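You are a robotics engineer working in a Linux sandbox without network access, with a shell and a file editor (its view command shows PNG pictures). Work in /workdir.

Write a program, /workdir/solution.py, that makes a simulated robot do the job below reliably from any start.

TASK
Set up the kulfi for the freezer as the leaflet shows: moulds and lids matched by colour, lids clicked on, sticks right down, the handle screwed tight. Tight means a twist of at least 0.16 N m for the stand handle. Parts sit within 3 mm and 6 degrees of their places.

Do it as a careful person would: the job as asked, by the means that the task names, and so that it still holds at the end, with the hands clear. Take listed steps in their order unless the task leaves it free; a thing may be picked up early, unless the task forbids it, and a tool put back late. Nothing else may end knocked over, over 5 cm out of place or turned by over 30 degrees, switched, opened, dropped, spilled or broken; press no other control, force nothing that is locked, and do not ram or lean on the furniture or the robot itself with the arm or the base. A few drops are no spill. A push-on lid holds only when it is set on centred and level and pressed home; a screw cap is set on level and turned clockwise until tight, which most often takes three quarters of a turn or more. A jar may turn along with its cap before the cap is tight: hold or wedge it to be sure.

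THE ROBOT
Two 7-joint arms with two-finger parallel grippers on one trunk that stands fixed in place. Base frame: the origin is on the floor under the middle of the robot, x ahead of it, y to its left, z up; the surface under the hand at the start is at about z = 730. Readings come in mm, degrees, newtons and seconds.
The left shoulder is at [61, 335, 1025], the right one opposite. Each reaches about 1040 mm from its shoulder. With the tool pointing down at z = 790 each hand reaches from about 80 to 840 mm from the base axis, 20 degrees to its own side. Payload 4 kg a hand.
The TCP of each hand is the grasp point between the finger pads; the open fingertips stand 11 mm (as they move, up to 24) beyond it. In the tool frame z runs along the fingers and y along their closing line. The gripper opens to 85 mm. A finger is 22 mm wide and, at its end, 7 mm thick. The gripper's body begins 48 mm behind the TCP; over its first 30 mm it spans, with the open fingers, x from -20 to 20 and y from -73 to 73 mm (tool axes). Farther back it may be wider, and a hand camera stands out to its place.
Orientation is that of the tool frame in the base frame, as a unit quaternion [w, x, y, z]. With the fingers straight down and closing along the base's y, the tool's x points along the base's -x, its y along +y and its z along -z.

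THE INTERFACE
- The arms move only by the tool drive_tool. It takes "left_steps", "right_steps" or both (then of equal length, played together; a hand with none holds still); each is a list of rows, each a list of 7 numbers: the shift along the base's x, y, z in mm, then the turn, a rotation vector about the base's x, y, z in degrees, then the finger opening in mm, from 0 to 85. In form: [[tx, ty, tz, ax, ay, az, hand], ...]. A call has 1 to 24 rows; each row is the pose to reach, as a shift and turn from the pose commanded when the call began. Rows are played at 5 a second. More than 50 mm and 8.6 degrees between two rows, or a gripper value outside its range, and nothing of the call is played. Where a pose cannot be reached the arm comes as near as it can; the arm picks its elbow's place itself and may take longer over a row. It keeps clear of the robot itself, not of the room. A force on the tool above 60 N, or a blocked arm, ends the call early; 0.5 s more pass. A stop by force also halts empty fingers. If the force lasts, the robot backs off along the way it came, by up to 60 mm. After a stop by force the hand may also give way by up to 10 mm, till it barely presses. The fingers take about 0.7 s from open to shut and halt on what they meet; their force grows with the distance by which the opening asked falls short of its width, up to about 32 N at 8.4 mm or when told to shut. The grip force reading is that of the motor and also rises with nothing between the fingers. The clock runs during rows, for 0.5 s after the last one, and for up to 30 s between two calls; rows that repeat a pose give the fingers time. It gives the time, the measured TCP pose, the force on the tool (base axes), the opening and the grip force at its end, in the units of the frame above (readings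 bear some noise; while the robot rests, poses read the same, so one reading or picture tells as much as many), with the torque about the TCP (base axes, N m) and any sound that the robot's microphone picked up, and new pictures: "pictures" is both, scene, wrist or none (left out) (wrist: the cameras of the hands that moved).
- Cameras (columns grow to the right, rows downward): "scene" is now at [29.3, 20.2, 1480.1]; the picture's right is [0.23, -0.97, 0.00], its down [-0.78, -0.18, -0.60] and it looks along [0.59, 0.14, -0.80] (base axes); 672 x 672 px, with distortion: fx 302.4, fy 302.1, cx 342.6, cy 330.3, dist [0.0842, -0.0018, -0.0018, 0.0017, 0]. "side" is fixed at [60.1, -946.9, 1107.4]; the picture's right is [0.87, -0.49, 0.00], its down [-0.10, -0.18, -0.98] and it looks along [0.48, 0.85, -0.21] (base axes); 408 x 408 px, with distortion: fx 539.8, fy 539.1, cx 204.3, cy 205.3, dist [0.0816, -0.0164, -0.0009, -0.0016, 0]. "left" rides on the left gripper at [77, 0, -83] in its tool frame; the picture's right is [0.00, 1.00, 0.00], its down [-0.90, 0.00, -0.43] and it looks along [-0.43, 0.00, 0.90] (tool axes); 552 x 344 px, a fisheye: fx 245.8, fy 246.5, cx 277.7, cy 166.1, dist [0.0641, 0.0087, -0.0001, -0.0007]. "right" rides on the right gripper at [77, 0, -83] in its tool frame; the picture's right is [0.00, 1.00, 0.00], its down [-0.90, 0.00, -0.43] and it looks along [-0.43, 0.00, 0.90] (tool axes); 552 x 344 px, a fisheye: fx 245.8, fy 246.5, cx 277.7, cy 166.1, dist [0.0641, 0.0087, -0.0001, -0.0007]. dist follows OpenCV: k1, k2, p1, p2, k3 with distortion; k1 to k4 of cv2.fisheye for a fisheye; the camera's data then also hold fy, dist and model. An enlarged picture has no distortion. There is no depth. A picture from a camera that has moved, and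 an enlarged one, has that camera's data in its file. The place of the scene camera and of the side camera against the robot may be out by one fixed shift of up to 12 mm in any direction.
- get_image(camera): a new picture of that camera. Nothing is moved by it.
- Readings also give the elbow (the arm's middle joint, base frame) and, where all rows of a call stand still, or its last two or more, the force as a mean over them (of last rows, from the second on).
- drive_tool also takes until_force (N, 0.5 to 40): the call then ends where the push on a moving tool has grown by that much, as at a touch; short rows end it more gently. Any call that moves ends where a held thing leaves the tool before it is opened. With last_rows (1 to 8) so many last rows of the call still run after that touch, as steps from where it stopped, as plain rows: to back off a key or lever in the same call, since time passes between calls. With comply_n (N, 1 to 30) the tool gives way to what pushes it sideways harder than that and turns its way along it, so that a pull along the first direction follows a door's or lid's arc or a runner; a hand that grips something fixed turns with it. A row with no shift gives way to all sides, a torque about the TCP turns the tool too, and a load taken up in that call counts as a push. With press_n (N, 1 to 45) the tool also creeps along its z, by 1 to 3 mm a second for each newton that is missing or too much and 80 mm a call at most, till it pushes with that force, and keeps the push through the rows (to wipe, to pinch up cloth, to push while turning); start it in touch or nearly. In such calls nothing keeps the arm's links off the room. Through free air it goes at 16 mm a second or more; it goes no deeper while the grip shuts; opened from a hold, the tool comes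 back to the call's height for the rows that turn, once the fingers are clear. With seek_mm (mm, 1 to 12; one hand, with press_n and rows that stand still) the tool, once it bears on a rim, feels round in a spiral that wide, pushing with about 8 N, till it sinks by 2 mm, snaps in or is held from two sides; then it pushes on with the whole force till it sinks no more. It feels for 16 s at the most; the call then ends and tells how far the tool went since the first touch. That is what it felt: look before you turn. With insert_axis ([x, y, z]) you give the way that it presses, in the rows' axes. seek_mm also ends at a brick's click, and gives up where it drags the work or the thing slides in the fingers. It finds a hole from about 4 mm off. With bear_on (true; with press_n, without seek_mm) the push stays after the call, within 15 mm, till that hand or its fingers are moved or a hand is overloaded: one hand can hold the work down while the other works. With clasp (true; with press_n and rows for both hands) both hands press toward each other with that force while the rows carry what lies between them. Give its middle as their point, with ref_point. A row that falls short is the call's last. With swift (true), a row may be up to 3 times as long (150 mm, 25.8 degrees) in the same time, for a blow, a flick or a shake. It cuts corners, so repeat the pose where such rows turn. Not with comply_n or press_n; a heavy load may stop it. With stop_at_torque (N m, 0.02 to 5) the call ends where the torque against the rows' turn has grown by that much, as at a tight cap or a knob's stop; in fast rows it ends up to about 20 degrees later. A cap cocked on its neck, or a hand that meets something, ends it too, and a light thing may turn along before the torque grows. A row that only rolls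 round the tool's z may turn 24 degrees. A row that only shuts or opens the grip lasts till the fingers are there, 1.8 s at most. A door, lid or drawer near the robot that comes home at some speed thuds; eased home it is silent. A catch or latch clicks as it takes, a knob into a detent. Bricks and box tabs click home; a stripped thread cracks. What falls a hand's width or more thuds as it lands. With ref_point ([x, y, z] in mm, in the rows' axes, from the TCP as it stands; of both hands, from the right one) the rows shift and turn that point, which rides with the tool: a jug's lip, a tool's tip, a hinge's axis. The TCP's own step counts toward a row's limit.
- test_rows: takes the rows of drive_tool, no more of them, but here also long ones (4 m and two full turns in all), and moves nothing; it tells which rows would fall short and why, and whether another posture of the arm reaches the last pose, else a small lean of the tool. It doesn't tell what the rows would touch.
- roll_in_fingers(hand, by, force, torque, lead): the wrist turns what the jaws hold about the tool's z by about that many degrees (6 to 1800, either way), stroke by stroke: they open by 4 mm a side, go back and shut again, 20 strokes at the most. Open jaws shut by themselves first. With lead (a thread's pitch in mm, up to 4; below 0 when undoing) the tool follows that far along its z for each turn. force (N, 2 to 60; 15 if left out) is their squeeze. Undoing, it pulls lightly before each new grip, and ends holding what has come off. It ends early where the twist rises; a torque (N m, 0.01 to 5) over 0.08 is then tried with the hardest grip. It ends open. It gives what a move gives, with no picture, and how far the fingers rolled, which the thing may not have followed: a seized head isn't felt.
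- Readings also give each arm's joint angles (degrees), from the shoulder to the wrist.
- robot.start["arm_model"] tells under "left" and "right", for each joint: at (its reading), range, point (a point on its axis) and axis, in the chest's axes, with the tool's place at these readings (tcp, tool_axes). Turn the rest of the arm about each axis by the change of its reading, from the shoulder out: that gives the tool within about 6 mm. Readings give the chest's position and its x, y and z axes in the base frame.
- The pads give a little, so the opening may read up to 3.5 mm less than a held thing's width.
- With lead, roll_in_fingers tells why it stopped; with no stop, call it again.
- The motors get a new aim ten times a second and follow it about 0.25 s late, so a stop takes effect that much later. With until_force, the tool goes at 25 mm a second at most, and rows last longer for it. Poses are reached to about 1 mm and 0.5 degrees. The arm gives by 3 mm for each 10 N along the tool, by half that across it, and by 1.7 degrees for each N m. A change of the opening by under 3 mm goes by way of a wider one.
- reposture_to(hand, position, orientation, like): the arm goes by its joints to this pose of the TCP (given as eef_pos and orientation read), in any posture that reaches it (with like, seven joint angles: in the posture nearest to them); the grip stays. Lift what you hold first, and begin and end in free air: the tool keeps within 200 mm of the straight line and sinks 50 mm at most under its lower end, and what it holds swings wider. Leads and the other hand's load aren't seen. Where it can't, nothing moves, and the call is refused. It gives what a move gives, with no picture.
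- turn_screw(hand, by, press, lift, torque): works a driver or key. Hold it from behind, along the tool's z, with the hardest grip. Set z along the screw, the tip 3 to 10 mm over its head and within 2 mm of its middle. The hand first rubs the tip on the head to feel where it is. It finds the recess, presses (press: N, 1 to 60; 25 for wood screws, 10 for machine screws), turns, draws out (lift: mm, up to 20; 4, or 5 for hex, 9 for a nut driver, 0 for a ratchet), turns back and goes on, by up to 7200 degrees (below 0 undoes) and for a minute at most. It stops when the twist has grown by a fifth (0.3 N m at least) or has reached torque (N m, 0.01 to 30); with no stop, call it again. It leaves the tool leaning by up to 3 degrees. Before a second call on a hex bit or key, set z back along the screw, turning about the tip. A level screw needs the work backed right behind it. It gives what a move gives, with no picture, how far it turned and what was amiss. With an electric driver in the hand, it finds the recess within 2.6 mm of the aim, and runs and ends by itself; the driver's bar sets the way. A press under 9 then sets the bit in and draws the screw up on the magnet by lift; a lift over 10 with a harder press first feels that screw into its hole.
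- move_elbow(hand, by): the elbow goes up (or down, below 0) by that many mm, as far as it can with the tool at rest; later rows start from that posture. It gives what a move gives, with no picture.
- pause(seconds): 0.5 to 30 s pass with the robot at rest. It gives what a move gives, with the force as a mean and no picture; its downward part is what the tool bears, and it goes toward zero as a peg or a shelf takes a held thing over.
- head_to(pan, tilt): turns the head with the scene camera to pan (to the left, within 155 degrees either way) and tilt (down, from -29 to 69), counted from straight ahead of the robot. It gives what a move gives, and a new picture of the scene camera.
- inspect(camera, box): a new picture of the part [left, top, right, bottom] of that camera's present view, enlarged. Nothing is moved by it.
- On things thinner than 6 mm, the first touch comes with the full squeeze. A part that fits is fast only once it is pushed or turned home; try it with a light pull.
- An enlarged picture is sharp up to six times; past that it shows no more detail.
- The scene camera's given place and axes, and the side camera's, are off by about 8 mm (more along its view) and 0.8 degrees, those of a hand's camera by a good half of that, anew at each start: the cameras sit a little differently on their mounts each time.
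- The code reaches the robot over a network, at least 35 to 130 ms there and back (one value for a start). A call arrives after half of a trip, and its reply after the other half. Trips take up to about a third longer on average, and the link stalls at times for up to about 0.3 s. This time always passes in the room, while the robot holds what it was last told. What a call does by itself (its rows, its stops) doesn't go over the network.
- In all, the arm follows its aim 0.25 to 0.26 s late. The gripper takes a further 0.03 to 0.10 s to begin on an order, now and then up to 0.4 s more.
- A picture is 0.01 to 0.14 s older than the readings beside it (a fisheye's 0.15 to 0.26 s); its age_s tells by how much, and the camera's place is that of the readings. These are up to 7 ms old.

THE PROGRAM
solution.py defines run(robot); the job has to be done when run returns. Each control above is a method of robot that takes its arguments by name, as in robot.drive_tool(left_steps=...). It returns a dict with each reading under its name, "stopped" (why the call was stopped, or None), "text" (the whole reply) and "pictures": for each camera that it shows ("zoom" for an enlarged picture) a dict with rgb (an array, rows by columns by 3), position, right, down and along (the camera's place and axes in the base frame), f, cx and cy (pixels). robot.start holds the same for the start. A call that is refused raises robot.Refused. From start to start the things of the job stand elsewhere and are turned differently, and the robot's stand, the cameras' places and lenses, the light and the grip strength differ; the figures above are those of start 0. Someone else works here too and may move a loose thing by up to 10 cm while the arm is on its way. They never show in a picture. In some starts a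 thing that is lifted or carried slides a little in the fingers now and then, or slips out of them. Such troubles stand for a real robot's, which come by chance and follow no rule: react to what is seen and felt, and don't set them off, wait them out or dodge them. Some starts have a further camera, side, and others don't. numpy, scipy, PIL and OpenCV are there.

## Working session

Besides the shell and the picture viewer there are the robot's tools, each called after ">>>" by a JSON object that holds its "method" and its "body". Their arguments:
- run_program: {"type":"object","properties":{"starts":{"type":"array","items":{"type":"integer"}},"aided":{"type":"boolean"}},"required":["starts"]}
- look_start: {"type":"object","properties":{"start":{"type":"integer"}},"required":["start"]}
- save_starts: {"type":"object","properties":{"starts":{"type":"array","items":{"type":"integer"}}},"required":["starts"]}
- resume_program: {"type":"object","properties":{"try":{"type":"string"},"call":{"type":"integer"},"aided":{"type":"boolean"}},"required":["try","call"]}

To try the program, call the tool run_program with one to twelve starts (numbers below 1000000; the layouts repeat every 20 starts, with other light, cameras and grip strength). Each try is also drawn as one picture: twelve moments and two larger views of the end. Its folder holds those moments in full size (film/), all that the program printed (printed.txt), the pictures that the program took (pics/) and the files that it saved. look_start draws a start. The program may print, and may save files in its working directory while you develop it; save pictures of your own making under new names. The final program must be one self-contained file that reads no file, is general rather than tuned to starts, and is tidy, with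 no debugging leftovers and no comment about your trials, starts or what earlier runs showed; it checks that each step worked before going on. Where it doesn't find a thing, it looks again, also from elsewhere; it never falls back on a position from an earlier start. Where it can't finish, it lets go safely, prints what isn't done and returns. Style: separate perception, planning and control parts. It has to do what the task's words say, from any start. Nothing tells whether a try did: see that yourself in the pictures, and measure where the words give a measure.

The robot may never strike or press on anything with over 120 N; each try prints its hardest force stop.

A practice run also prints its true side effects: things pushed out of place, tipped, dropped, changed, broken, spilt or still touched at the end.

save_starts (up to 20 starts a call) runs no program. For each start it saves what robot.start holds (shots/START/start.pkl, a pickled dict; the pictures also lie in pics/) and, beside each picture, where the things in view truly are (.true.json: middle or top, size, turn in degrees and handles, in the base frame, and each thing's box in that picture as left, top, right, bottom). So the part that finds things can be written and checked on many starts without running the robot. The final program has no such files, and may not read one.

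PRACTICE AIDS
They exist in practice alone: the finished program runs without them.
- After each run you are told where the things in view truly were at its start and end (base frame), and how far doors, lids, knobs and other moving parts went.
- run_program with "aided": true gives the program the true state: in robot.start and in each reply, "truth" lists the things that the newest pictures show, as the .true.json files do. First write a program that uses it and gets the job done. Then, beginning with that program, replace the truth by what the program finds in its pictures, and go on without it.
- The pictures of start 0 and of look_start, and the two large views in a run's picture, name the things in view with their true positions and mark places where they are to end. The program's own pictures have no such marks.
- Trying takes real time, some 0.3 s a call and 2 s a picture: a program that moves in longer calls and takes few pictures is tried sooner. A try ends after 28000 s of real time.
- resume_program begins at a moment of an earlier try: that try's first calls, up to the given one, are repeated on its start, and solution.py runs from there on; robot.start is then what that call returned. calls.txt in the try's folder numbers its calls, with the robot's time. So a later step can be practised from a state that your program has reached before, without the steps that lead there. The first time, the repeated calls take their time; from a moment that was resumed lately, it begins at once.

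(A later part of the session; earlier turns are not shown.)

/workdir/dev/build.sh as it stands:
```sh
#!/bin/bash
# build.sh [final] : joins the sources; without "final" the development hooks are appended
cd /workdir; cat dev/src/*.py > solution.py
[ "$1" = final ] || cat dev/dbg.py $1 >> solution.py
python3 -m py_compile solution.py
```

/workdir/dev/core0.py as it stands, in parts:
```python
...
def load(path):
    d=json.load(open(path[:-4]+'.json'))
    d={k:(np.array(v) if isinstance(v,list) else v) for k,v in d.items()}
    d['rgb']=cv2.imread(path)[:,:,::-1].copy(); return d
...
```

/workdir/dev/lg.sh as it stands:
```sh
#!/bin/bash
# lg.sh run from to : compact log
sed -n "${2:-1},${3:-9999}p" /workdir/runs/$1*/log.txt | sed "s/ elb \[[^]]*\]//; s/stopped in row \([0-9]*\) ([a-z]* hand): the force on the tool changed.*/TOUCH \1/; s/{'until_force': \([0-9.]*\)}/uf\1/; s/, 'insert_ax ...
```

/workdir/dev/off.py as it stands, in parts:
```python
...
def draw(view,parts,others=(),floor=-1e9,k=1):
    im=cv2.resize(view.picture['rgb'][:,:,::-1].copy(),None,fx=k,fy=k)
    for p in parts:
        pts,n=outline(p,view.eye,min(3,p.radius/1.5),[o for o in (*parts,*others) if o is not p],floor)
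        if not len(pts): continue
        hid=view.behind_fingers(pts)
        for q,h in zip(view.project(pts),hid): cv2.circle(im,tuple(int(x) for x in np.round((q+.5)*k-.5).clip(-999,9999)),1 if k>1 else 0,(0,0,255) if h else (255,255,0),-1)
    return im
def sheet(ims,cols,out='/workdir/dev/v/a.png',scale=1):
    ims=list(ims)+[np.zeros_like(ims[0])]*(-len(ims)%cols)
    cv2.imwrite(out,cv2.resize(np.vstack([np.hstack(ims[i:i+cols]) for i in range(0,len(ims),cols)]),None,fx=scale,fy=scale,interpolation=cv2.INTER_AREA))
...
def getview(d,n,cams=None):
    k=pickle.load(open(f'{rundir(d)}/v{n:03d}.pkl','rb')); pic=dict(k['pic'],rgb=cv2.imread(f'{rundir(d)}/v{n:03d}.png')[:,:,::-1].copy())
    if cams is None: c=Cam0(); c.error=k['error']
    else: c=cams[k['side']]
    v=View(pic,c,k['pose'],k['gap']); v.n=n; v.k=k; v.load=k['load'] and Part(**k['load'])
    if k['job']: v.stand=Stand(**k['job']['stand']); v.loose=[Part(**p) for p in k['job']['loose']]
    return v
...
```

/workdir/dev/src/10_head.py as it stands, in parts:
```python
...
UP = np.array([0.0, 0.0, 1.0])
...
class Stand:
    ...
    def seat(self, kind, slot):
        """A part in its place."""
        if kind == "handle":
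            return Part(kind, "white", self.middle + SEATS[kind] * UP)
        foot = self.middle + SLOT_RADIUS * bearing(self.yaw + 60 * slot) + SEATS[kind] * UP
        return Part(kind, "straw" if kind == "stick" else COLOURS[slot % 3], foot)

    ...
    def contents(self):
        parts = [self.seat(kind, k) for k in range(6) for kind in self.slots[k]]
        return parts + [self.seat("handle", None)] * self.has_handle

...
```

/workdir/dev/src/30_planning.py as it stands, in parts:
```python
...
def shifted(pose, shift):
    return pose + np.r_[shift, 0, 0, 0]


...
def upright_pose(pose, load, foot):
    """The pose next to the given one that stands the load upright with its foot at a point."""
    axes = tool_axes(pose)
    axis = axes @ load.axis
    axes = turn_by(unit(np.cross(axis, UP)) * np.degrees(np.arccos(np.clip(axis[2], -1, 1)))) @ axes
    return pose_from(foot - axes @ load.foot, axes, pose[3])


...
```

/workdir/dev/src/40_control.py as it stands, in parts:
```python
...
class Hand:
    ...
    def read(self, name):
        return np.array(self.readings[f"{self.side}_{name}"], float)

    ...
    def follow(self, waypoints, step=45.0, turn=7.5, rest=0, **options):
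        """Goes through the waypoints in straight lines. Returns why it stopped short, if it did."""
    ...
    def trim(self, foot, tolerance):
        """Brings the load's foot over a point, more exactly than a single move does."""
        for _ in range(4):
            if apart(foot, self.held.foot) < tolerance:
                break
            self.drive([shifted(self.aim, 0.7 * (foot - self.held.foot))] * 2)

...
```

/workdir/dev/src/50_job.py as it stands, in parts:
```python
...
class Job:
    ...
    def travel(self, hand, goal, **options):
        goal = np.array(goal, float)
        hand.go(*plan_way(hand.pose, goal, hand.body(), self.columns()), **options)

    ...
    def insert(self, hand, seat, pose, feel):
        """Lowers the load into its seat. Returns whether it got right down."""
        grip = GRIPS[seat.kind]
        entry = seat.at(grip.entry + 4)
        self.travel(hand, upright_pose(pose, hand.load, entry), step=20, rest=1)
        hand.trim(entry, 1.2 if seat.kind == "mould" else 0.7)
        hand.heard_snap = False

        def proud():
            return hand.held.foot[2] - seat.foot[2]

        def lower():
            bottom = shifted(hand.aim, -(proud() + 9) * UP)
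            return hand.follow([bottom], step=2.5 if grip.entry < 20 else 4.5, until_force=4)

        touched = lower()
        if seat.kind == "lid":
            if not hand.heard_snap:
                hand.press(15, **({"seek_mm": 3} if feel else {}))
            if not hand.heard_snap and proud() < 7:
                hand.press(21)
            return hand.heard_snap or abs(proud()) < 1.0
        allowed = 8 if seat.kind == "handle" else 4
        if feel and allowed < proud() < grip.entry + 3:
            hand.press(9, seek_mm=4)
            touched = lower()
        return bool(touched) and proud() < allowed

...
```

```bash
cd /workdir; a=$(grep -n "LOOK 33" runs/022_start16/log.txt | cut -d: -f1); dev/lg.sh 022_start16 $((a-2)) $((a+42)) | grep -v "<<\|base(\|put_in" | cut -c1-200; grep -h "press_n" -B1 runs/022_start9/log.txt | cut -c1-200
```

```text
 316.2 >> pick left pink lid(672.8,97.0,730.1 t0.0 s0.93) [671.6 98.5 755.3 -51.2 15. 0. ]
 319.8 drive l 10 -> [668. 97.2 799.8 -51.4 15.2 0. ] miss [ 3.6 1.3 -2.7] gap 62.2 F [-0.7 -0.3 0.9] Tz -0.01
 319.8 LOOK 33
 319.8 fit [33] pink lid(671.1,97.1,730.1 t0.0 s1.00) moved [-0.7 0.1 -0. ] axis [0. 0.]
 322.4 drive l 5 uf6 -> [674.1 99.6 753.2 -51. 15.2 0.1] miss [-4.2 -1. 2.1] gap 62.2 F [ 0.6 0.7 -0.7] Tz 0.02
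 324.2 drive l 1 -> [673.7 99.8 753.5 -51. 15.1 -0.1] miss [ 0.4 -0.2 -0.3] gap 47.3 F [-0.7 -0.6 2.5] Tz 0.0
 324.2 >> sight left 2 [567.4 295.2 838. 15.6 15. 0. ]
 328.1 drive l 16 -> [508.9 284.1 868.9 15.4 15.1 -0.1] miss [ 1.1 -1.1 -0.2] gap 47.3 F [-0.2 0.5 -0.3] Tz 0.01
 328.1 LOOK 34
 328.1 fit [34] pink lid(516.1,283.9,856.9 t13.9 s0.57) moved [0.6 1.8 1.5] axis [-13.2 -4. ]
 328.1 fit [34] pink mould(567.9,296.1,735.5 t0.0 s0.80) moved [-0.5 0.2 0.5] axis [0. 0.]
 328.1 >> insert left pink lid(567.9,296.1,812.8 t0.0 s0.00) [567.4 295.2 838. 15.6 15. 0. ]
 330.8 drive l 6 -> [565.7 295.4 846.8 15.6 1.6 -0.8] miss [-2. 1.7 -6.2] gap 47.3 F [-2.6 -0.5 9.9] Tz -0.03
 331.8 drive l 2 -> [565. 294.7 844.2 15.4 1.8 -1.3] miss [-1.4 2.5 -3.6] gap 47.3 F [-1.6 -1.4 15.7] Tz -0.01
 332.9 drive l 2 -> [564.5 296.2 842.6 15.6 1.5 -1.4] miss [-1. 1.1 -2.1] gap 47.3 F [-1.6 -3.7 18.6] Tz -0.07
 333.9 drive l 2 -> [563.3 297.1 841.6 15.5 1.6 -1.6] miss [ 0.3 0.2 -1. ] gap 47.3 F [-0.9 -5. 19.6] Tz -0.08
 335.4 drive l 9 uf4 -> [565. 297.5 837.1 15.5 1.7 -1.6] miss [ -1.7 -0.4 -14.1] gap 47.9 F [-0.5 -1.3 3.5] Tz 0.01 TOUCH 5
 337.7 drive l 8 {'press_n': 15} -> [565.9 296.7 836.4 15.3 2.1 -1.8] miss [-0.9 0.8 0.7] gap 47.9 F [-3.2 0.1 14.7] Tz 0.01
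 337.7 >> sight left 2 [567.4 295.2 838. 15.6 15. 0. ]
 339.8 drive l 7 -> [505.9 281.2 852.1 16. 0.9 -0.2] miss [ 1.5 -0.4 8.7] gap 47.9 F [0.5 0.6 0.3] Tz 0.0
 339.8 LOOK 35
 339.8 fit [35] pink lid(504.9,280.5,834.7 t19.5 s0.82) moved [-1.6 1.4 -2. ] axis [-19.2 -0.5]
 339.8 fit [35] pink mould(570.8,296.3,734.9 t0.0 s0.80) moved [ 0.9 0.4 -0.1] axis [0. 0.]
 339.8 >> insert left pink lid(570.8,296.3,812.8 t0.0 s0.00) [567.4 295.2 838. 15.6 15. 0. ]
 342.8 drive l 8 -> [578.2 297.1 845. 15.7 -17.9 4.8] miss [-0.6 -0.1 -1.6] gap 47.9 F [-0.3 -0.1 -0.4] Tz 0.01
 343.9 drive l 2 -> [577.9 297.1 842.8 15.7 -17.9 4.8] miss [-0.3 -0.1 0.6] gap 47.9 F [-0.5 0. 0.3] Tz 0.0
 345.2 drive l 8 uf4 -> [577.6 297.1 840.2 15.7 -17.9 4.8] miss [ 0.3 0. -14.3] gap 47.9 F [0.4 0.3 0.5] Tz 0.04 TOUCH 4
 347.5 drive l 8 {'press_n': 15} -> [578.3 296.9 829.7 15.6 -17.6 4.8] miss [-0.7 0.2 10.5] gap 47.9 F [-3.1 0.8 15.9] Tz 0.02 heard: snap
 349.0 drive l 1 -> [578.1 297. 829.8 15.7 -17.6 4.9] miss [ 0.2 -0.1 -0.1] gap 55.2 F [-0.3 -0.4 -0.6] Tz -0.01
 350.0 drive l 2 -> [578. 298.2 857.4 15.7 -18. 4.8] miss [ 0.1 -1.2 7.4] gap 55.2 F [ 0. 0.8 -0.7] Tz 0.03
 353.2 drive l 10 -> [ 398.9 428.1 1118.1 -0.1 25.1 0. ] miss [1.1 1.9 1.9] gap 55.2 F [-0.2 0.4 -0.3] Tz 0.02
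 353.2 >> pick right green lid(936.5,-56.5,729.9 t0.0 s0.94) [929.2 -60.3 754.6 27.6 45. 0. ]
 358.3 drive r 22 -> [930.4 -58.6 794.8 27.6 45. 0.1] miss [-1.2 -1.7 2.1] gap 62.5 F [-0.6 0.7 0.5] Tz 0.01
 358.3 LOOK 36
 358.3 fit [36] green lid(935.5,-57.1,730.0 t0.0 s1.00) moved [-1. -0.6 0.1] axis [0. 0.]
 360.8 drive r 6 uf6 -> [927.3 -62.9 756.3 27.6 45. 0.1] miss [ 0.9 2. -1.6] gap 62.5 F [ 0.3 -0.2 -0.5] Tz 0.0
 270.7  drive l 9 {'until_force': 4} -> [743.7 210.2 848.2 -60.5  10.6   0.2] miss [ -1.1   0.4 -13.2] gap 47.5 F [-0.5  1.3  1. ] Tz 0.03 elb [ 429  367 1223] stopped in row 5 (left hand): the force 
 272.9  drive l 8 {'press_n': 15, 'insert_axis': [0, 0, -1]} -> [744.7 210.2 837.6 -60.5  10.9   0.4] miss [-1.   0.  10.6] gap 47.2 F [-4.3  1.  13.8] Tz 0.0 elb [ 431  371 1216] heard: snap
```

```bash
cd /workdir/dev; python3 - <<'EOF'
p='src/50_job.py'; s=open(p).read()
s=s.replace('''        self.travel(hand, upright_pose(pose, hand.load, entry), step=20, rest=1)
        hand.trim(entry, 1.2 if seat.kind == "mould" else 0.7)
        hand.heard_snap = False
''','''        hand.heard_snap = False
        above = upright_pose(pose, hand.load, entry)
        self.travel(hand, shifted(above, 14 * UP), step=25)
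        if not hand.follow([above], step=5, until_force=4):
            hand.trim(entry, 1.2 if seat.kind == "mould" else 0.7)
''')
open(p,'w').write(s)
EOF
./build.sh
```

```text
(no output)
```

>>> {"method": "run_program", "body": {"starts": [23,24,26,27], "aided": true}}

```text
start 23: the program ran to its end; ended at 641 s after 324 calls; force stops 0; side effects: none; picture: runs/023_start23/film.png
truly, at the start (base frame, mm): kulfi stand middle [690.0, 40.0, 764.0], turned -90.0 degrees; green kulfi mould middle [637.0, 256.0, 779.0], turned -91.0 degrees; kulfi stick middle [546.0, -121.0, 798.0], turned -86.0 degrees; orange kulfi mould middle [546.0, 180.0, 779.0], turned -91.0 degrees; kulfi stick middle [549.0, -157.0, 798.0], turned -86.0 degrees; pink kulfi mould middle [598.0, 430.0, 774.0], turned 115.0 degrees; kulfi stick middle [552.0, -193.0, 798.0], turned -86.0 degrees; green kulfi mould middle [547.0, 258.0, 779.0], turned -91.0 degrees; kulfi stick middle [554.0, -228.0, 798.0], turned -86.0 degrees; orange kulfi mould middle [718.0, 248.0, 774.0], turned -87.0 degrees; kulfi stick middle [557.0, -264.0, 798.0], turned -86.0 degrees; pink kulfi mould middle [718.0, 332.0, 774.0], turned 134.0 degrees; kulfi stick middle [560.0, -300.0, 798.0], turned -86.0 degrees; green mould lid middle [704.0, -295.0, 739.0], turned -42.0 degrees; orange mould lid middle [681.0, -207.0, 739.0], turned 175.0 degrees; pink mould lid middle [752.0, -114.0, 739.0], turned 176.0 degrees
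truly, at the end (base frame, mm): kulfi stand middle [692.0, 41.0, 764.0], turned -90.0 degrees; green kulfi mould middle [691.0, -22.0, 779.0], turned -113.0 degrees; kulfi stick middle [691.0, 105.0, 822.0], turned -53.0 degrees; orange kulfi mould middle [637.0, 72.0, 779.0], turned -103.0 degrees; kulfi stick middle [638.0, 72.0, 822.0], turned -55.0 degrees; pink kulfi mould middle [637.0, 10.0, 779.0], turned 55.0 degrees; kulfi stick middle [746.0, 71.0, 822.0], turned -48.0 degrees; green kulfi mould middle [691.0, 104.0, 779.0], turned -92.0 degrees; kulfi stick middle [746.0, 8.0, 822.0], turned -46.0 degrees; orange kulfi mould middle [746.0, 9.0, 779.0], turned -85.0 degrees; kulfi stick middle [691.0, -23.0, 822.0], turned -74.0 degrees; pink kulfi mould middle [746.0, 71.0, 779.0], turned 116.0 degrees; kulfi stick middle [637.0, 10.0, 822.0], turned -124.0 degrees; green mould lid middle [691.0, -22.0, 823.0], turned -19.0 degrees; orange mould lid middle [637.0, 72.0, 823.0], turned -161.0 degrees; pink mould lid middle [746.0, 71.0, 823.0], turned -165.0 degrees
rn(None)
    ~~~~~~~~~~~~~~^^^^^^
  File "solution.py", line 994, in take_turn
    return self.hands[side]
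           ~~~~~~~~~~^^^^^^
KeyError: None

start 24: the program ran to its end; ended at 661 s after 338 calls; force stops 0; side effects: none; picture: runs/023_start24/film.png
truly, at the start (base frame, mm): kulfi stand middle [732.0, 189.0, 764.0], turned -90.0 degrees; green kulfi mould middle [773.0, 462.0, 774.0], turned -20.0 degrees; kulfi stick middle [610.0, 18.0, 798.0], turned -98.0 degrees; orange kulfi mould middle [604.0, 345.0, 779.0], turned -82.0 degrees; kulfi stick middle [605.0, -18.0, 798.0], turned -98.0 degrees; pink kulfi mould middle [583.0, 500.0, 779.0], turned -82.0 degrees; kulfi stick middle [600.0, -53.0, 798.0], turned -98.0 degrees; green kulfi mould middle [594.0, 423.0, 779.0], turned -82.0 degrees; kulfi stick middle [595.0, -89.0, 798.0], turned -98.0 degrees; orange kulfi mould middle [693.0, 357.0, 779.0], turned -82.0 degrees; kulfi stick middle [590.0, -124.0, 798.0], turned -98.0 degrees; pink kulfi mould middle [631.0, 640.0, 774.0], turned -133.0 degrees; kulfi stick middle [585.0, -160.0, 798.0], turned -98.0 degrees; green mould lid middle [764.0, -147.0, 739.0], turned 160.0 degrees; orange mould lid middle [688.0, -34.0, 739.0], turned -171.0 degrees; pink mould lid middle [781.0, 28.0, 739.0], turned 176.0 degrees
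truly, at the end (base frame, mm): kulfi stand middle [736.0, 188.0, 764.0], turned -93.0 degrees; green kulfi mould middle [739.0, 250.0, 779.0], turned -40.0 degrees; kulfi stick middle [739.0, 249.0, 822.0], turned -80.0 degrees; orange kulfi mould middle [790.0, 153.0, 779.0], turned -38.0 degrees; kulfi stick middle [680.0, 159.0, 822.0], turned -34.0 degrees; pink kulfi mould middle [679.0, 159.0, 779.0], turned -149.0 degrees; kulfi stick middle [683.0, 222.0, 822.0], turned -45.0 degrees; green kulfi mould middle [732.0, 125.0, 779.0], turned -142.0 degrees; kulfi stick middle [732.0, 125.0, 822.0], turned -50.0 degrees; orange kulfi mould middle [683.0, 223.0, 779.0], turned -97.0 degrees; kulfi stick middle [791.0, 215.0, 822.0], turned -39.0 degrees; pink kulfi mould middle [792.0, 216.0, 779.0], turned -175.0 degrees; kulfi stick middle [789.0, 152.0, 822.0], turned -72.0 degrees; green mould lid middle [739.0, 250.0, 823.0], turned -174.0 degrees; orange mould lid middle [683.0, 223.0, 823.0], turned 157.0 degrees; pink mould lid middle [792.0, 216.0, 823.0], turned -165.0 degrees
rn(None)
    ~~~~~~~~~~~~~~^^^^^^
  File "solution.py", line 994, in take_turn
    return self.hands[side]
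           ~~~~~~~~~~^^^^^^
KeyError: None

start 26: the program ran to its end; ended at 342 s after 160 calls; force stops 0; side effects: kulfi lid4 is still touched; picture: runs/023_start26/film.png
truly, at the start (base frame, mm): kulfi stand middle [695.0, 133.0, 764.0], turned -86.0 degrees; green kulfi mould middle [717.0, 402.0, 774.0], turned 24.0 degrees; kulfi stick middle [559.0, 3.0, 798.0], turned -90.0 degrees; orange kulfi mould middle [558.0, 283.0, 779.0], turned -90.0 degrees; kulfi stick middle [559.0, -33.0, 798.0], turned -90.0 degrees; pink kulfi mould middle [548.0, 494.0, 774.0], turned -61.0 degrees; kulfi stick middle [559.0, -69.0, 798.0], turned -90.0 degrees; green kulfi mould middle [558.0, 361.0, 779.0], turned -90.0 degrees; kulfi stick middle [559.0, -105.0, 798.0], turned -90.0 degrees; orange kulfi mould middle [754.0, 292.0, 774.0], turned 39.0 degrees; kulfi stick middle [559.0, -141.0, 798.0], turned -90.0 degrees; pink kulfi mould middle [766.0, 559.0, 774.0], turned 59.0 degrees; kulfi stick middle [559.0, -177.0, 798.0], turned -90.0 degrees; green mould lid middle [690.0, -194.0, 739.0], turned -81.0 degrees; orange mould lid middle [639.0, -105.0, 739.0], turned -170.0 degrees; pink mould lid middle [747.0, -21.0, 739.0], turned 167.0 degrees
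truly, at the end (base frame, mm): kulfi stand middle [696.0, 134.0, 764.0], turned -86.0 degrees; green kulfi mould middle [691.0, 196.0, 779.0], turned 6.0 degrees; kulfi stick middle [556.0, 2.0, 798.0], turned -90.0 degrees; orange kulfi mould middle [640.0, 161.0, 779.0], turned -30.0 degrees; kulfi stick middle [559.0, -33.0, 798.0], turned -90.0 degrees; pink kulfi mould middle [643.0, 98.0, 779.0], turned -101.0 degrees; kulfi stick middle [559.0, -69.0, 798.0], turned -90.0 degrees; green kulfi mould middle [699.0, 71.0, 779.0], turned -85.0 degrees; kulfi stick middle [559.0, -105.0, 798.0], turned -90.0 degrees; orange kulfi mould middle [752.0, 107.0, 779.0], turned 25.0 degrees; kulfi stick middle [559.0, -141.0, 798.0], turned -90.0 degrees; pink kulfi mould middle [747.0, 169.0, 779.0], turned -1.0 degrees; kulfi stick middle [559.0, -177.0, 798.0], turned -90.0 degrees; green mould lid middle [691.0, 196.0, 823.0], turned -43.0 degrees; orange mould lid middle [639.0, -105.0, 739.0], turned -170.0 degrees; pink mould lid middle [643.0, 98.0, 823.0], turned -178.0 degrees
the right hand was stopped: out of reach
, **k)
             ~^^^^^^^^^^^^^^^
  File "solution.py", line 1213, in recover
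    raise Trouble("still holding")
<run_path>.Trouble: still holding

start 27: the program ran to its end; ended at 50 s after 21 calls; force stops 0; side effects: none; picture: runs/023_start27/film.png
truly, at the start (base frame, mm): kulfi stand middle [690.0, 89.0, 764.0], turned -91.0 degrees; green kulfi mould middle [719.0, 351.0, 774.0], turned -136.0 degrees; kulfi stick middle [550.0, -75.0, 798.0], turned -94.0 degrees; orange kulfi mould middle [554.0, 222.0, 779.0], turned -88.0 degrees; kulfi stick middle [547.0, -111.0, 798.0], turned -94.0 degrees; pink kulfi mould middle [566.0, 479.0, 774.0], turned 175.0 degrees; kulfi stick middle [545.0, -147.0, 798.0], turned -94.0 degrees; green kulfi mould middle [551.0, 300.0, 779.0], turned -88.0 degrees; kulfi stick middle [542.0, -183.0, 798.0], turned -94.0 degrees; orange kulfi mould middle [725.0, 239.0, 774.0], turned 17.0 degrees; kulfi stick middle [539.0, -219.0, 798.0], turned -94.0 degrees; pink kulfi mould middle [651.0, 485.0, 774.0], turned 33.0 degrees; kulfi stick middle [537.0, -255.0, 798.0], turned -94.0 degrees; green mould lid middle [656.0, -239.0, 739.0], turned -164.0 degrees; orange mould lid middle [623.0, -167.0, 739.0], turned -7.0 degrees; pink mould lid middle [746.0, -63.0, 739.0], turned 169.0 degrees
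truly, at the end (base frame, mm): kulfi stand middle [690.0, 89.0, 764.0], turned -91.0 degrees; green kulfi mould middle [719.0, 351.0, 774.0], turned -136.0 degrees; kulfi stick middle [550.0, -75.0, 798.0], turned -94.0 degrees; orange kulfi mould middle [554.0, 222.0, 779.0], turned -88.0 degrees; kulfi stick middle [547.0, -111.0, 798.0], turned -94.0 degrees; pink kulfi mould middle [566.0, 479.0, 774.0], turned 175.0 degrees; kulfi stick middle [545.0, -147.0, 798.0], turned -94.0 degrees; green kulfi mould middle [551.0, 300.0, 779.0], turned -88.0 degrees; kulfi stick middle [542.0, -183.0, 798.0], turned -94.0 degrees; orange kulfi mould middle [725.0, 239.0, 774.0], turned 17.0 degrees; kulfi stick middle [539.0, -219.0, 798.0], turned -94.0 degrees; pink kulfi mould middle [651.0, 485.0, 774.0], turned 33.0 degrees; kulfi stick middle [537.0, -255.0, 798.0], turned -94.0 degrees; green mould lid middle [656.0, -239.0, 739.0], turned -164.0 degrees; orange mould lid middle [623.0, -167.0, 739.0], turned -7.0 degrees; pink mould lid middle [746.0, -63.0, 739.0], turned 169.0 degrees
n.py", line 916, in go
    raise Trouble(f"the {self.side} hand was stopped: {stopped}")
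<run_path>.Trouble: the right hand was stopped: out of reach
```

```bash
cd /workdir; W=260 dev/lg.sh 023_start27 | grep drive | tail -4; echo; n=$(grep -n '!!' runs/023_start26/log.txt | head -1 | cut -d: -f1); W=300 dev/lg.sh 023_start26 $((n-10)) $n; echo; n=$(grep -n '>> pick.*handle' runs/023_start23/log.txt | head -1 | cut -d: -f1); dev/lg.sh 023_start23 $n | grep -v "drive . 1 ->\|swift" | sed "s/{'press_n': 9.0/{P/; s/miss \[[^]]*\] //" | cut -c1-170 | head -52
```

```text
 41.5 drive l 14 -> [ 399.6 428.3 1121. -0.2 24.9 -0.1] miss [ 0.4 1.7 -1. ] gap 85.1 F [ 0. -0.2 -0.3] Tz 0.01
 45.0 drive r 12 -> [ 630. -248.3 1090.8 0. 7.8 -0.1] miss [ 0. -1.7 -0.8] gap 85.2 F [-0.4 0.3 0. ] Tz 0.02
 47.5 drive r 9 -> [ 520.5 -157.6 1130.4 -0. 31.9 0.1] miss [-0.5 -2.4 -0.4] gap 85.2 F [0.3 0.6 0.3] Tz 0.02
 50.1 drive r 9 -> [ 589. -71.3 1096.5 0.1 15.7 -0.1] miss [ 31. 41.3 -16.5] gap 85.2 F [0.5 0.8 0. ] Tz 0.02 right hand out of reach, approached as far as the arm can: row 4 (row 4: joint 1 at its end (1 is at the shoulder); short by 13.0 mm and 2.0 degrees)

 336.9 HELD 35 orange lid(713.7,60.4,841.1 t16.8 s1.00) foot off (tool) [ 3.6 -0.5 -2.2] turn [ 0.5 17.8 0.3]
 336.9 fit [35] orange mould(746.7,99.8,735.2 t0.0 s0.63) moved [-0.4 -0.6 0.2] axis [0. 0.]
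 340.2 drive r 8 -> [714.9 58. 863.8 52.7 10.9 -0.4] miss [0.6 0.1 6.2] gap 46.9 F [ 0. -0.8 -0.5] Tz 0.01
 340.2 LOOK 36
 340.2 fit [36] base(694.2,133.7,730.0 t0.0 s0.92) moved [-0.2 -0.1 0. ] [0.92 0.84 0.96 0.86 0.6 0.97 1. ] 
 340.2 HELD 36 orange lid(713.9,58.1,840.9 t1.1 s0.99) foot off (tool) [-0. 0.4 -0.3] turn [0.5 0.2 0.1]
 340.2 fit [36] orange mould(751.5,106.2,734.6 t0.0 s0.98) moved [ 0.5 -0.2 -0.4] axis [0. 0.]
 340.2 << sight 
 340.2 >> insert right orange lid(751.5,106.2,812.8 t0.0 s0.00) [748.6 102.7 838.6 52.4 30. 0. ]
 342.0 drive r 5 -> [723.6 69.5 866.3 52.8 10.6 -0.5] miss [28.5 36.4 -2.1] gap 46.9 F [ 0.1 -0.1 0.1] Tz -0.02 right hand out of reach, approached as far as the arm can: row 2 (row 2: joint 4 at its end (1 is at the shoulder); short by 5.0 mm and 0.0 degrees)
 342.0 !! insert Trouble the right hand was stopped: out of reach

 499.2 >> pick right handle(542.7,-20.9,731.4 t0.1 s0.92) [539.4 -23.3 851.6 32.8 20. 0. ]
 501.8 drive r 9 -> [539.1 -23.2 895.5 32.6 19.7 -0.2] gap 48.1 F [-0.8 -0.6 0. ] Tz 0.02
 501.8 LOOK 60
 501.8 fit [60] handle(542.9,-19.7,731.3 t0.4 s0.90) moved [ 0.2 1.2 -0.1] axis [ 0.1 -0.4]
 504.4 drive r 6 uf6 -> [539.4 -22.1 850.6 33.1 19.8 -0.2] gap 48.1 F [-0.1 -0.7 -0.3] Tz -0.02
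 505.4 << pick 
 505.4 >> put_in right [686.8 38.4 905.3 30.6 20. 0. ]
 505.4 >> sight right [686.8 38.4 905.3 30.6 20. 0. ]
 507.3 drive r 7 -> [579.6 -24.9 939.2 30.7 19.6 -0.1] gap 31.5 F [-0.3 -0.7 -0.1] Tz 0.02
 507.3 LOOK 61
 507.3 HELD 61 handle(582.7,-23.4,820.2 t0.7 s0.74) foot off (tool) [-0.2 0.1 -0.3] turn [-0.3 -0.5 -0.1]
 507.3 fit [61] base(691.0,40.6,730.0 t0.0 s0.99) moved [0.7 0.1 0. ] [0.99 0.95 0.97 1. 1. 0.95 0.91] 
 507.3 << sight 
 507.3 >> insert right handle(691.0,40.6,785.0 t0.0 s0.00) [686.8 38.4 905.3 30.6 20. 0. ]
 511.9 drive r 12 -> [688.1 37.8 935.4 30.5 20.1 0.5] gap 31.5 F [-0.7 0.3 0.4] Tz -0.03
 513.0 drive r 3 uf4 -> [687.7 37.8 921.3 30.5 20.1 0.6] gap 31.5 F [-1.1 0. 0.1] Tz -0.01
 515.1 drive r 11 uf4 -> [687.4 38. 910.5 30.6 20.1 0.4] gap 31.5 F [0.6 0. 1. ] Tz 0.01 TOUCH 7
 515.1 << insert 
 515.1 >> screw right
 517.2 drive r 8 {P, 'stop_at_torque': 0.22} -> [687.5 41.7 910.3 -29.4 19.9 0.2] gap 31.5 F [-1.8 -2.9 8.7] Tz -0.03
 526.9 drive r 15 {P, 'stop_at_torque': 0.22} -> [687.7 42.1 907.5 -29.5 20.4 0.1] gap 31.3 F [-3.9 -2.8 9.7] Tz -0.03
 536.4 drive r 16 {P, 'stop_at_torque': 0.22} -> [687.2 42.6 907.5 -29.3 20.2 -0.1] gap 31.1 F [-1. -2.4 8.5] Tz 0.02
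 545.8 drive r 15 {P, 'stop_at_torque': 0.22} -> [687.5 42.3 906.8 -29.6 20.1 0.1] gap 31.3 F [-2.7 -1.6 9.8] Tz 0.03
 555.5 drive r 16 {P, 'stop_at_torque': 0.22} -> [687.6 42.4 907.2 -29.6 20.2 0.1] gap 31.0 F [-1. -1. 9.5] Tz 0.01
 565.2 drive r 16 {P, 'stop_at_torque': 0.22} -> [687.4 42.6 906.6 -29.4 20. 0. ] gap 31.2 F [-0.8 -0.4 9. ] Tz 0.04
 574.7 drive r 16 {P, 'stop_at_torque': 0.22} -> [687.1 42.8 905.9 -29.3 20.2 0.1] gap 31.3 F [-1.2 -0.7 8.8] Tz 0.04
 584.1 drive r 15 {P, 'stop_at_torque': 0.22} -> [688. 42.5 905.3 -29.5 20.3 -0. ] gap 30.7 F [ 0.7 -0.3 8.2] Tz -0.02
 593.5 drive r 15 {P, 'stop_at_torque': 0.22} -> [687.2 43. 903.9 -29.2 20. -0. ] gap 31.0 F [-1.3 -0.6 9. ] Tz -0.02
 602.9 drive r 15 {P, 'stop_at_torque': 0.22} -> [687.2 42.9 904.7 -29.7 20.2 0. ] gap 30.7 F [ 0.8 -1.1 8.8] Tz 0.03
 612.7 drive r 16 {P, 'stop_at_torque': 0.22} -> [687.3 43. 903.9 -29.6 20.1 0.1] gap 30.7 F [-0.2 -0.3 7.8] Tz 0.05
 622.4 drive r 16 {P, 'stop_at_torque': 0.22} -> [687.9 42.8 903.1 -29.4 20.2 -0.1] gap 30.8 F [-1.1 -0.8 7.9] Tz 0.01
 630.5 drive r 16 {P, 'stop_at_torque': 0.22} -> [687.2 38.3 903.3 30.5 20.4 -0.1] gap 30.6 F [ 0.8 -0.4 1.1] Tz -0.25 stopped in row 9 (right hand): the torque grew by t
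 630.5 >> tighten right -54.446426621456915
 631.9 drive r 4 {P} -> [687.2 38.5 903.3 28.9 20.5 -0.2] gap 30.6 F [-1.5 -2. 9.5] Tz 0.24
 633.3 drive r 4 {P} -> [687.3 38.8 903.2 26.3 20.5 -0.1] gap 30.6 F [-3.2 -2.2 9.3] Tz 0.25
 634.6 drive r 4 {P} -> [687.2 39.2 903. 24.2 20.6 -0.2] gap 30.6 F [-3.7 -2.2 9.1] Tz 0.36
 634.6 << tighten 
 634.6 << screw 
 637.0 drive r 2 -> [687.2 33. 936.2 23.4 20.6 -0.1] gap 44.3 F [ 0.4 0.4 -1.1] Tz 0.02
 637.0 << put_in 
 640.7 drive r 15 -> [ 400.3 -432.1 1120.6 -0.5 25. 0.4] gap 44.3 F [ 0.3 0.1 -0.4] Tz -0.02
 640.7 Traceback (most recent call last):
 File "solution.py", line 1296, in run
 try: _run(robot)
 ~~~~^^^^^^^
 File "solution.py", line 1235, in run
 Job(robot).do_all()
 ~~~~~~~~~~~~~~~~~^^
 File "solution.py", line 1231, in do_all
 self.take_turn(None)
 ~~~~~~~~~~~~~~^^^^^^
 File "solution.py", line 994, in take_turn
```

```bash
cd /workdir; grep -h "HELD" runs/023_start2[346]/log.txt | awk '{$1="";print}' | sed 's/([^)]* s\([0-9.]*\))/ \1/; s/foot off (tool)//; s/HELD//; s/  */ /g' | paste - - | cut -c1-160; grep -c ">> insert" runs/023*/log.txt; grep "real" runs/023*/log.txt
```

```text
 14 orange mould 0.97 [ 1.3 -0.3 -0.1] turn [ 0.1 -0.6 0. ]	 16 green mould 0.92 [ 0.1 0. -0.4] turn [-0.1 -0.4 -0. ]
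 18 pink mould 0.93 [ 1.1 -0.3 -0.5] turn [ 0.4 -0.3 0.1]	 20 green mould 0.91 [-0.1 0.4 0.7] turn [-0.3 0.1 -0.1]
 22 pink mould 0.87 [-0. -1.1 0.3] turn [ 0.5 -0.6 0.1]	 24 orange mould 0.98 [-0. 0.5 -0. ] turn [-0.2 -0.5 -0.1]
 26 orange lid 0.98 [ 0.7 -0.2 -0. ] turn [ 0.2 -1.2 0. ]	 28 green lid 0.89 [-0.1 -0.4 0.1] turn [-0. -1.4 -0. ]
 30 pink lid 0.99 [-0.4 -0.4 0.5] turn [-0.1 -2.4 -0. ]	 31 pink lid 0.98 [ 3.3 0. -1.4] turn [-0. 13.2 -0. ]
 33 pink lid 0.99 [-0. -0.4 -0.3] turn [-0. -1.4 -0. ]	 35 orange lid 1.00 [-0.3 -0.3 0.1] turn [-0. -0.5 -0. ]
 37 green lid 1.00 [ 0.1 -0.4 0.7] turn [ 0. -1.4 0. ]	 40 stick 0.58 [-0. 0.4 -0. ] turn [-0.2 -0. -0. ]
 43 stick 0.55 [-0.8 0.8 -0.2] turn [-0.4 -0.4 -0.1]	 46 stick 0.72 [-0.7 0.4 -0.3] turn [-0.2 -0.4 -0.1]
 49 stick 0.77 [-1.4 -0.4 -0.7] turn [ 0.2 -0.8 0.1]	 52 stick 0.81 [12.8 -0. 2.3] turn [ 0. 6.6 -0. ]
 54 stick 0.80 [-0.4 -0.4 -0. ] turn [ 0.2 -0.2 0. ]	 57 stick 0.78 [ 8. -0.4 2.3] turn [0.2 4.2 0.1]
 59 stick 0.74 [0.4 0.4 0.1] turn [-0.2 0.2 -0. ]	 61 handle 0.74 [-0.2 0.1 -0.3] turn [-0.3 -0.5 -0.1]
 14 green mould 0.96 [ 0.8 -0.3 -0.2] turn [ 0.1 -0.3 0. ]	 16 orange mould 0.96 [-0.1 0.8 -0.4] turn [-0.5 -0.1 -0.1]
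 18 pink mould 0.93 [ 0.9 -0.6 -0.8] turn [ 0.4 -0.4 0.1]	 20 green mould 0.95 [-0.2 -1.1 -0.3] turn [ 0.4 -0.4 0.1]
 22 pink mould 0.91 [-0.5 -0.5 0.8] turn [ 0.1 -0.4 0. ]	 24 orange mould 0.98 [-0.4 0.1 1. ] turn [0.3 0.2 0.1]
 26 pink lid 0.99 [-0.4 0.3 0. ] turn [-0.1 -0.8 -0. ]	 28 pink lid 0.95 [ 0.7 -0.1 -0.5] turn [-0.1 -0.6 -0. ]
 30 orange lid 0.99 [-0.6 -0.4 0.4] turn [-0.1 -2.1 -0. ]	 32 green lid 1.00 [ 0.2 -0.1 0.5] turn [-0. -1. -0.]
 34 orange lid 0.96 [-0.5 -0.4 -0.1] turn [ 0.1 -1.2 0.1]	 36 green lid 1.00 [ 0.1 -0.7 0.3] turn [-0. 0.5 -0. ]
 39 stick 0.67 [-0. -0. -0.] turn [-0. -0. -0.]	 42 stick 0.75 [ 2.3 -0.4 0.5] turn [0.2 1.2 0. ]
 45 stick 0.73 [-0. 0. -0.] turn [-0. -0. -0.]	 48 stick 0.58 [-0.4 -0.8 -0.1] turn [ 0.4 -0.2 0.1]
 51 stick 0.75 [ 1.5 -0. 0.5] turn [ 0. 0.8 -0. ]	 54 stick 0.62 [ 0.4 -0.4 0.2] turn [0.2 0.2 0.1]
 57 stick 0.64 [-0.7 0. -0.4] turn [-0. -0.4 0. ]	 59 handle 0.72 [-43.3 -0.9 -6.9] turn [ 0.1 -18.5 0. ]
 60 handle 0.56 [ 0.2 -0.1 -0.2] turn [-0. -0.1 -0. ]	 61 handle 0.53 [-0.7 0.2 0.1] turn [-0.1 -0.3 -0.1]
 62 handle 0.45 [0.1 0.2 0.2] turn [-0.1 0. -0.1]	 63 handle 0.58 [40.3 0.2 12.6] turn [-0.3 19.5 -0.2]
 64 handle 0.58 [ 0.4 0.5 -0.7] turn [-0.3 0.3 -0.1]	 14 green mould 0.90 [ 0.7 -0.3 -0.8] turn [ 0.1 -0.7 0. ]
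 16 orange mould 0.95 [ 0.4 -0.8 -0.6] turn [ 0.4 -0.5 0.1]	 18 pink mould 0.94 [-0.8 0.1 0.4] turn [-0.1 -0.5 -0. ]
 20 green mould 0.98 [ 1.2 -0.6 -1.2] turn [ 0. -0.4 0. ]	 22 pink mould 0.92 [-0.3 0.3 -0.6] turn [-0.3 -0.8 -0.1]
 24 orange mould 0.96 [ 1. -0.4 -0.6] turn [ 0.1 -0.4 0. ]	 26 pink lid 0.98 [ 0. 0.1 -0.2] turn [ 0.2 -2.1 0. ]
 28 pink lid 1.00 [ 0.5 -0.2 -0.1] turn [-0. -1.4 -0. ]	 30 green lid 1.00 [-0.1 -0.3 0.2] turn [-0.1 -0.6 -0. ]
 32 green lid 1.00 [ 0.5 -0.4 0.2] turn [ 0.1 -0.3 0. ]	 34 orange lid 1.00 [ 0.6 -0.9 0.1] turn [-0.1 -0.2 -0. ]
 35 orange lid 1.00 [ 3.6 -0.5 -2.2] turn [ 0.5 17.8 0.3]	 36 orange lid 0.99 [-0. 0.4 -0.3] turn [0.5 0.2 0.1]
runs/023_start23/log.txt:20
runs/023_start24/log.txt:22
runs/023_start26/log.txt:12
runs/023_start27/log.txt:0
runs/023_start23/log.txt: 640.7 real 1047.2852458953857
runs/023_start24/log.txt: 661.3 real 1090.9192035198212
runs/023_start26/log.txt: 342.0 real 519.8631670475006
runs/023_start27/log.txt:  50.1 real 74.20426058769226
```

```bash
cd /workdir; for k in "023_start26 34" "023_start23 30"; do set -- $k; n=$(grep -n "LOOK $2" runs/$1/log.txt | cut -d: -f1); dev/lg.sh $1 $((n+1)) $((n+14)) | grep -v "<<" | cut -c1-190; echo; done; grep -h -A12 ">> insert.*lid" runs/023_start2[346]/log.txt | grep "until_force\|press_n" | awk '/snap/{s++} /press_n/{p++} END{print s,p}'; grep -h "press_n': 15" runs/023_start2[346]/log.txt | cut -c1-200
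```

```text
 323.9 fit [34] base(694.2,133.9,730.0 t0.0 s0.98) moved [-0.3 0.3 0. ] [0.98 0.86 0.93 0.91 0.56 0.89 0.91] 
 323.9 HELD 34 orange lid(715.7,59.2,847.4 t0.2 s1.00) foot off (tool) [ 0.6 -0.9 0.1] turn [-0.1 -0.2 -0. ]
 323.9 fit [34] orange mould(746.8,99.7,735.4 t0.0 s0.62) moved [-0.1 -0.8 0.4] axis [0. 0.]
 323.9 >> insert right orange lid(746.8,99.7,812.8 t0.0 s0.00) [748.6 102.7 838.6 52.4 30. 0. ]
 326.3 drive r 5 -> [745.1 95.1 866.8 52.1 30.2 0.3] miss [-0.7 -0.1 0.3] gap 47.2 F [ 0.8 0.6 -0.3] Tz 0.01
 327.6 drive r 3 uf4 -> [743.9 95.6 852.5 52.2 30.3 0.4] miss [ 0.5 -0.6 0.6] gap 47.2 F [ 0.1 -0.9 -0.5] Tz -0.01
 328.6 drive r 2 -> [744.2 94.6 852.7 52.2 30.3 0.4] miss [0.4 0. 0.6] gap 47.2 F [0. 0.2 0.3] Tz 0.03
 330.3 drive r 10 uf4 -> [744.9 94.7 849. 52.2 30.3 0.3] miss [ -0.4 -0.1 -19. ] gap 47.2 F [ 0.1 -0.1 0.8] Tz 0.02 TOUCH 6
 332.6 drive r 8 {'press_n': 15} -> [745.8 95.2 845.2 52.3 31.2 0.5] miss [-0.9 -0.5 3.8] gap 46.9 F [-3.2 -2.1 12.9] Tz 0.07
 334.8 drive r 8 {'press_n': 21} -> [746.5 96.1 839.8 52.3 31.6 0. ] miss [-1.6 -1.4 -2.3] gap 46.9 F [-3.7 -2.3 18.5] Tz 0.03
 334.8 >> sight right 4 [748.6 102.7 838.6 52.4 30. 0. ]
 336.9 drive r 7 -> [710.9 54.1 863.3 52.3 28.8 0.4] miss [1. 0.1 9.3] gap 46.9 F [ 0.3 0.2 -1.1] Tz 0.0

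 268.6 fit [30] base(690.3,40.1,730.0 t0.0 s0.96) moved [-0.2 -0.1 0. ] [0.96 0.94 0.86 1. 0.89 0.93 0.93] 
 268.6 HELD 30 pink lid(692.9,42.1,844.7 t2.4 s0.99) foot off (tool) [-0.4 -0.4 0.5] turn [-0.1 -2.4 -0. ]
 268.6 fit [30] pink mould(740.6,69.1,735.2 t0.0 s0.58) moved [0.7 0.6 0.2] axis [0. 0.]
 268.6 >> insert right pink lid(740.6,69.1,812.8 t0.0 s0.00) [742. 70. 838.6 30.5 25. 0. ]
 270.8 drive r 5 -> [737.4 67. 868.1 30.6 27. 0. ] miss [-0.3 -0.4 -0.1] gap 47.3 F [ 0.1 -0.3 -0.3] Tz -0.02
 272.0 drive r 3 uf4 -> [737.8 67.1 853.9 30.7 27.1 -0.1] miss [-0.7 -0.5 0.1] gap 47.3 F [ 0.2 -0.6 -0.1] Tz 0.01
 272.9 drive r 2 -> [737.8 67. 854.4 30.7 27.1 -0.1] miss [-1. -0.6 -0.3] gap 47.3 F [-0.3 -0.7 0.2] Tz 0.0
 273.9 drive r 2 -> [737.2 66.1 853.9 30.7 27.1 -0.1] miss [-0.6 0.2 0. ] gap 47.3 F [ 0.2 -0.7 -0.6] Tz 0.02
 275.6 drive r 10 uf4 -> [736.8 66.1 848.2 30.7 27.1 -0.1] miss [ -0. 0.2 -17.7] gap 47.3 F [-0.4 0. 0.2] Tz 0.0 TOUCH 6
 277.8 drive r 8 {'press_n': 15} -> [737.9 66.6 843. 30.7 27.7 -0.1] miss [-1.1 -0.5 5.2] gap 46.6 F [-3.2 -2.9 13.7] Tz 0.01
 279.9 drive r 8 {'press_n': 21} -> [739. 67.7 841.8 30.7 28.2 0. ] miss [-2.2 -1.6 -7. ] gap 46.3 F [-2.8 -2.2 19.6] Tz 0.01
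 279.9 >> sight right 5 [742. 70. 838.6 30.5 25. 0. ]

16 9
 277.8  drive r 8 {'press_n': 15, 'insert_axis': [0, 0, -1]} -> [737.9  66.6 843.   30.7  27.7  -0.1] miss [-1.1 -0.5  5.2] gap 46.6 F [-3.2 -2.9 13.7] Tz 0.01 elb [ 303  -21 1170]
 289.8  drive r 8 {'press_n': 15, 'insert_axis': [0, 0, -1]} -> [746.8  72.1 836.1  30.4  13.9   0.3] miss [-1.1 -1.8 12.5] gap 46.3 F [-1.6 -0.8  8.5] Tz -0.02 elb [ 395  -90 1109] heard: snap
 331.4  drive r 8 {'press_n': 15, 'insert_axis': [0, 0, -1]} -> [741.9   5.1 841.9  46.3  26.4   0. ] miss [-1.5 -2.1  6.3] gap 47.9 F [-2.9 -1.5 14.4] Tz 0.03 elb [ 354 -115 1235]
 275.0  drive l 8 {'press_n': 15, 'insert_axis': [0, 0, -1]} -> [679.5 221.1 838.4 -60.5  12.3   0.6] miss [-1.3  0.5 10.3] gap 47.3 F [-2.9  1.2 14.9] Tz -0.04 elb [ 381  364 1293] heard: snap
 242.9  drive l 8 {'press_n': 15, 'insert_axis': [0, 0, -1]} -> [747.  169.6 839.5  -3.5  12.6  -0.1] miss [-1.2  0.6  8. ] gap 46.2 F [-4.2  0.4 15.5] Tz 0.02 elb [ 403  261 1259] heard: snap
 332.6  drive r 8 {'press_n': 15, 'insert_axis': [0, 0, -1]} -> [745.8  95.2 845.2  52.3  31.2   0.5] miss [-0.9 -0.5  3.8] gap 46.9 F [-3.2 -2.1 12.9] Tz 0.07 elb [ 431 -241 1198]
```

```bash
cd /workdir/dev; cat > t5.py <<'EOF'
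exec(open('off.py').read())
ims=[]
for d,n,box in [('023_start26',34,(130,150,430,450)),('023_start26',36,(130,150,430,450)),('023_start23',30,(130,150,430,450)),('023_start23',61,(130,200,430,500)),('023_start24',59,(130,200,430,500)),('023_start24',64,(130,200,430,500))]:
    v=getview(d,n); im=draw(v,[v.load,*[p for p in v.stand.contents() if p.kind=='mould' and v.load.kind=='lid']],[p for p in v.stand.contents() if p.kind!='mould'],floor=800,k=2)[2*box[1]:2*box[3],2*box[0]:2*box[2]].copy(); cv2.putText(im,f'{d} {n}',(5,15),0,.5,(0,0,255)); ims.append(im)
sheet(ims,3,scale=.85)
EOF
python3 t5.py
```

```text
(no output)
```

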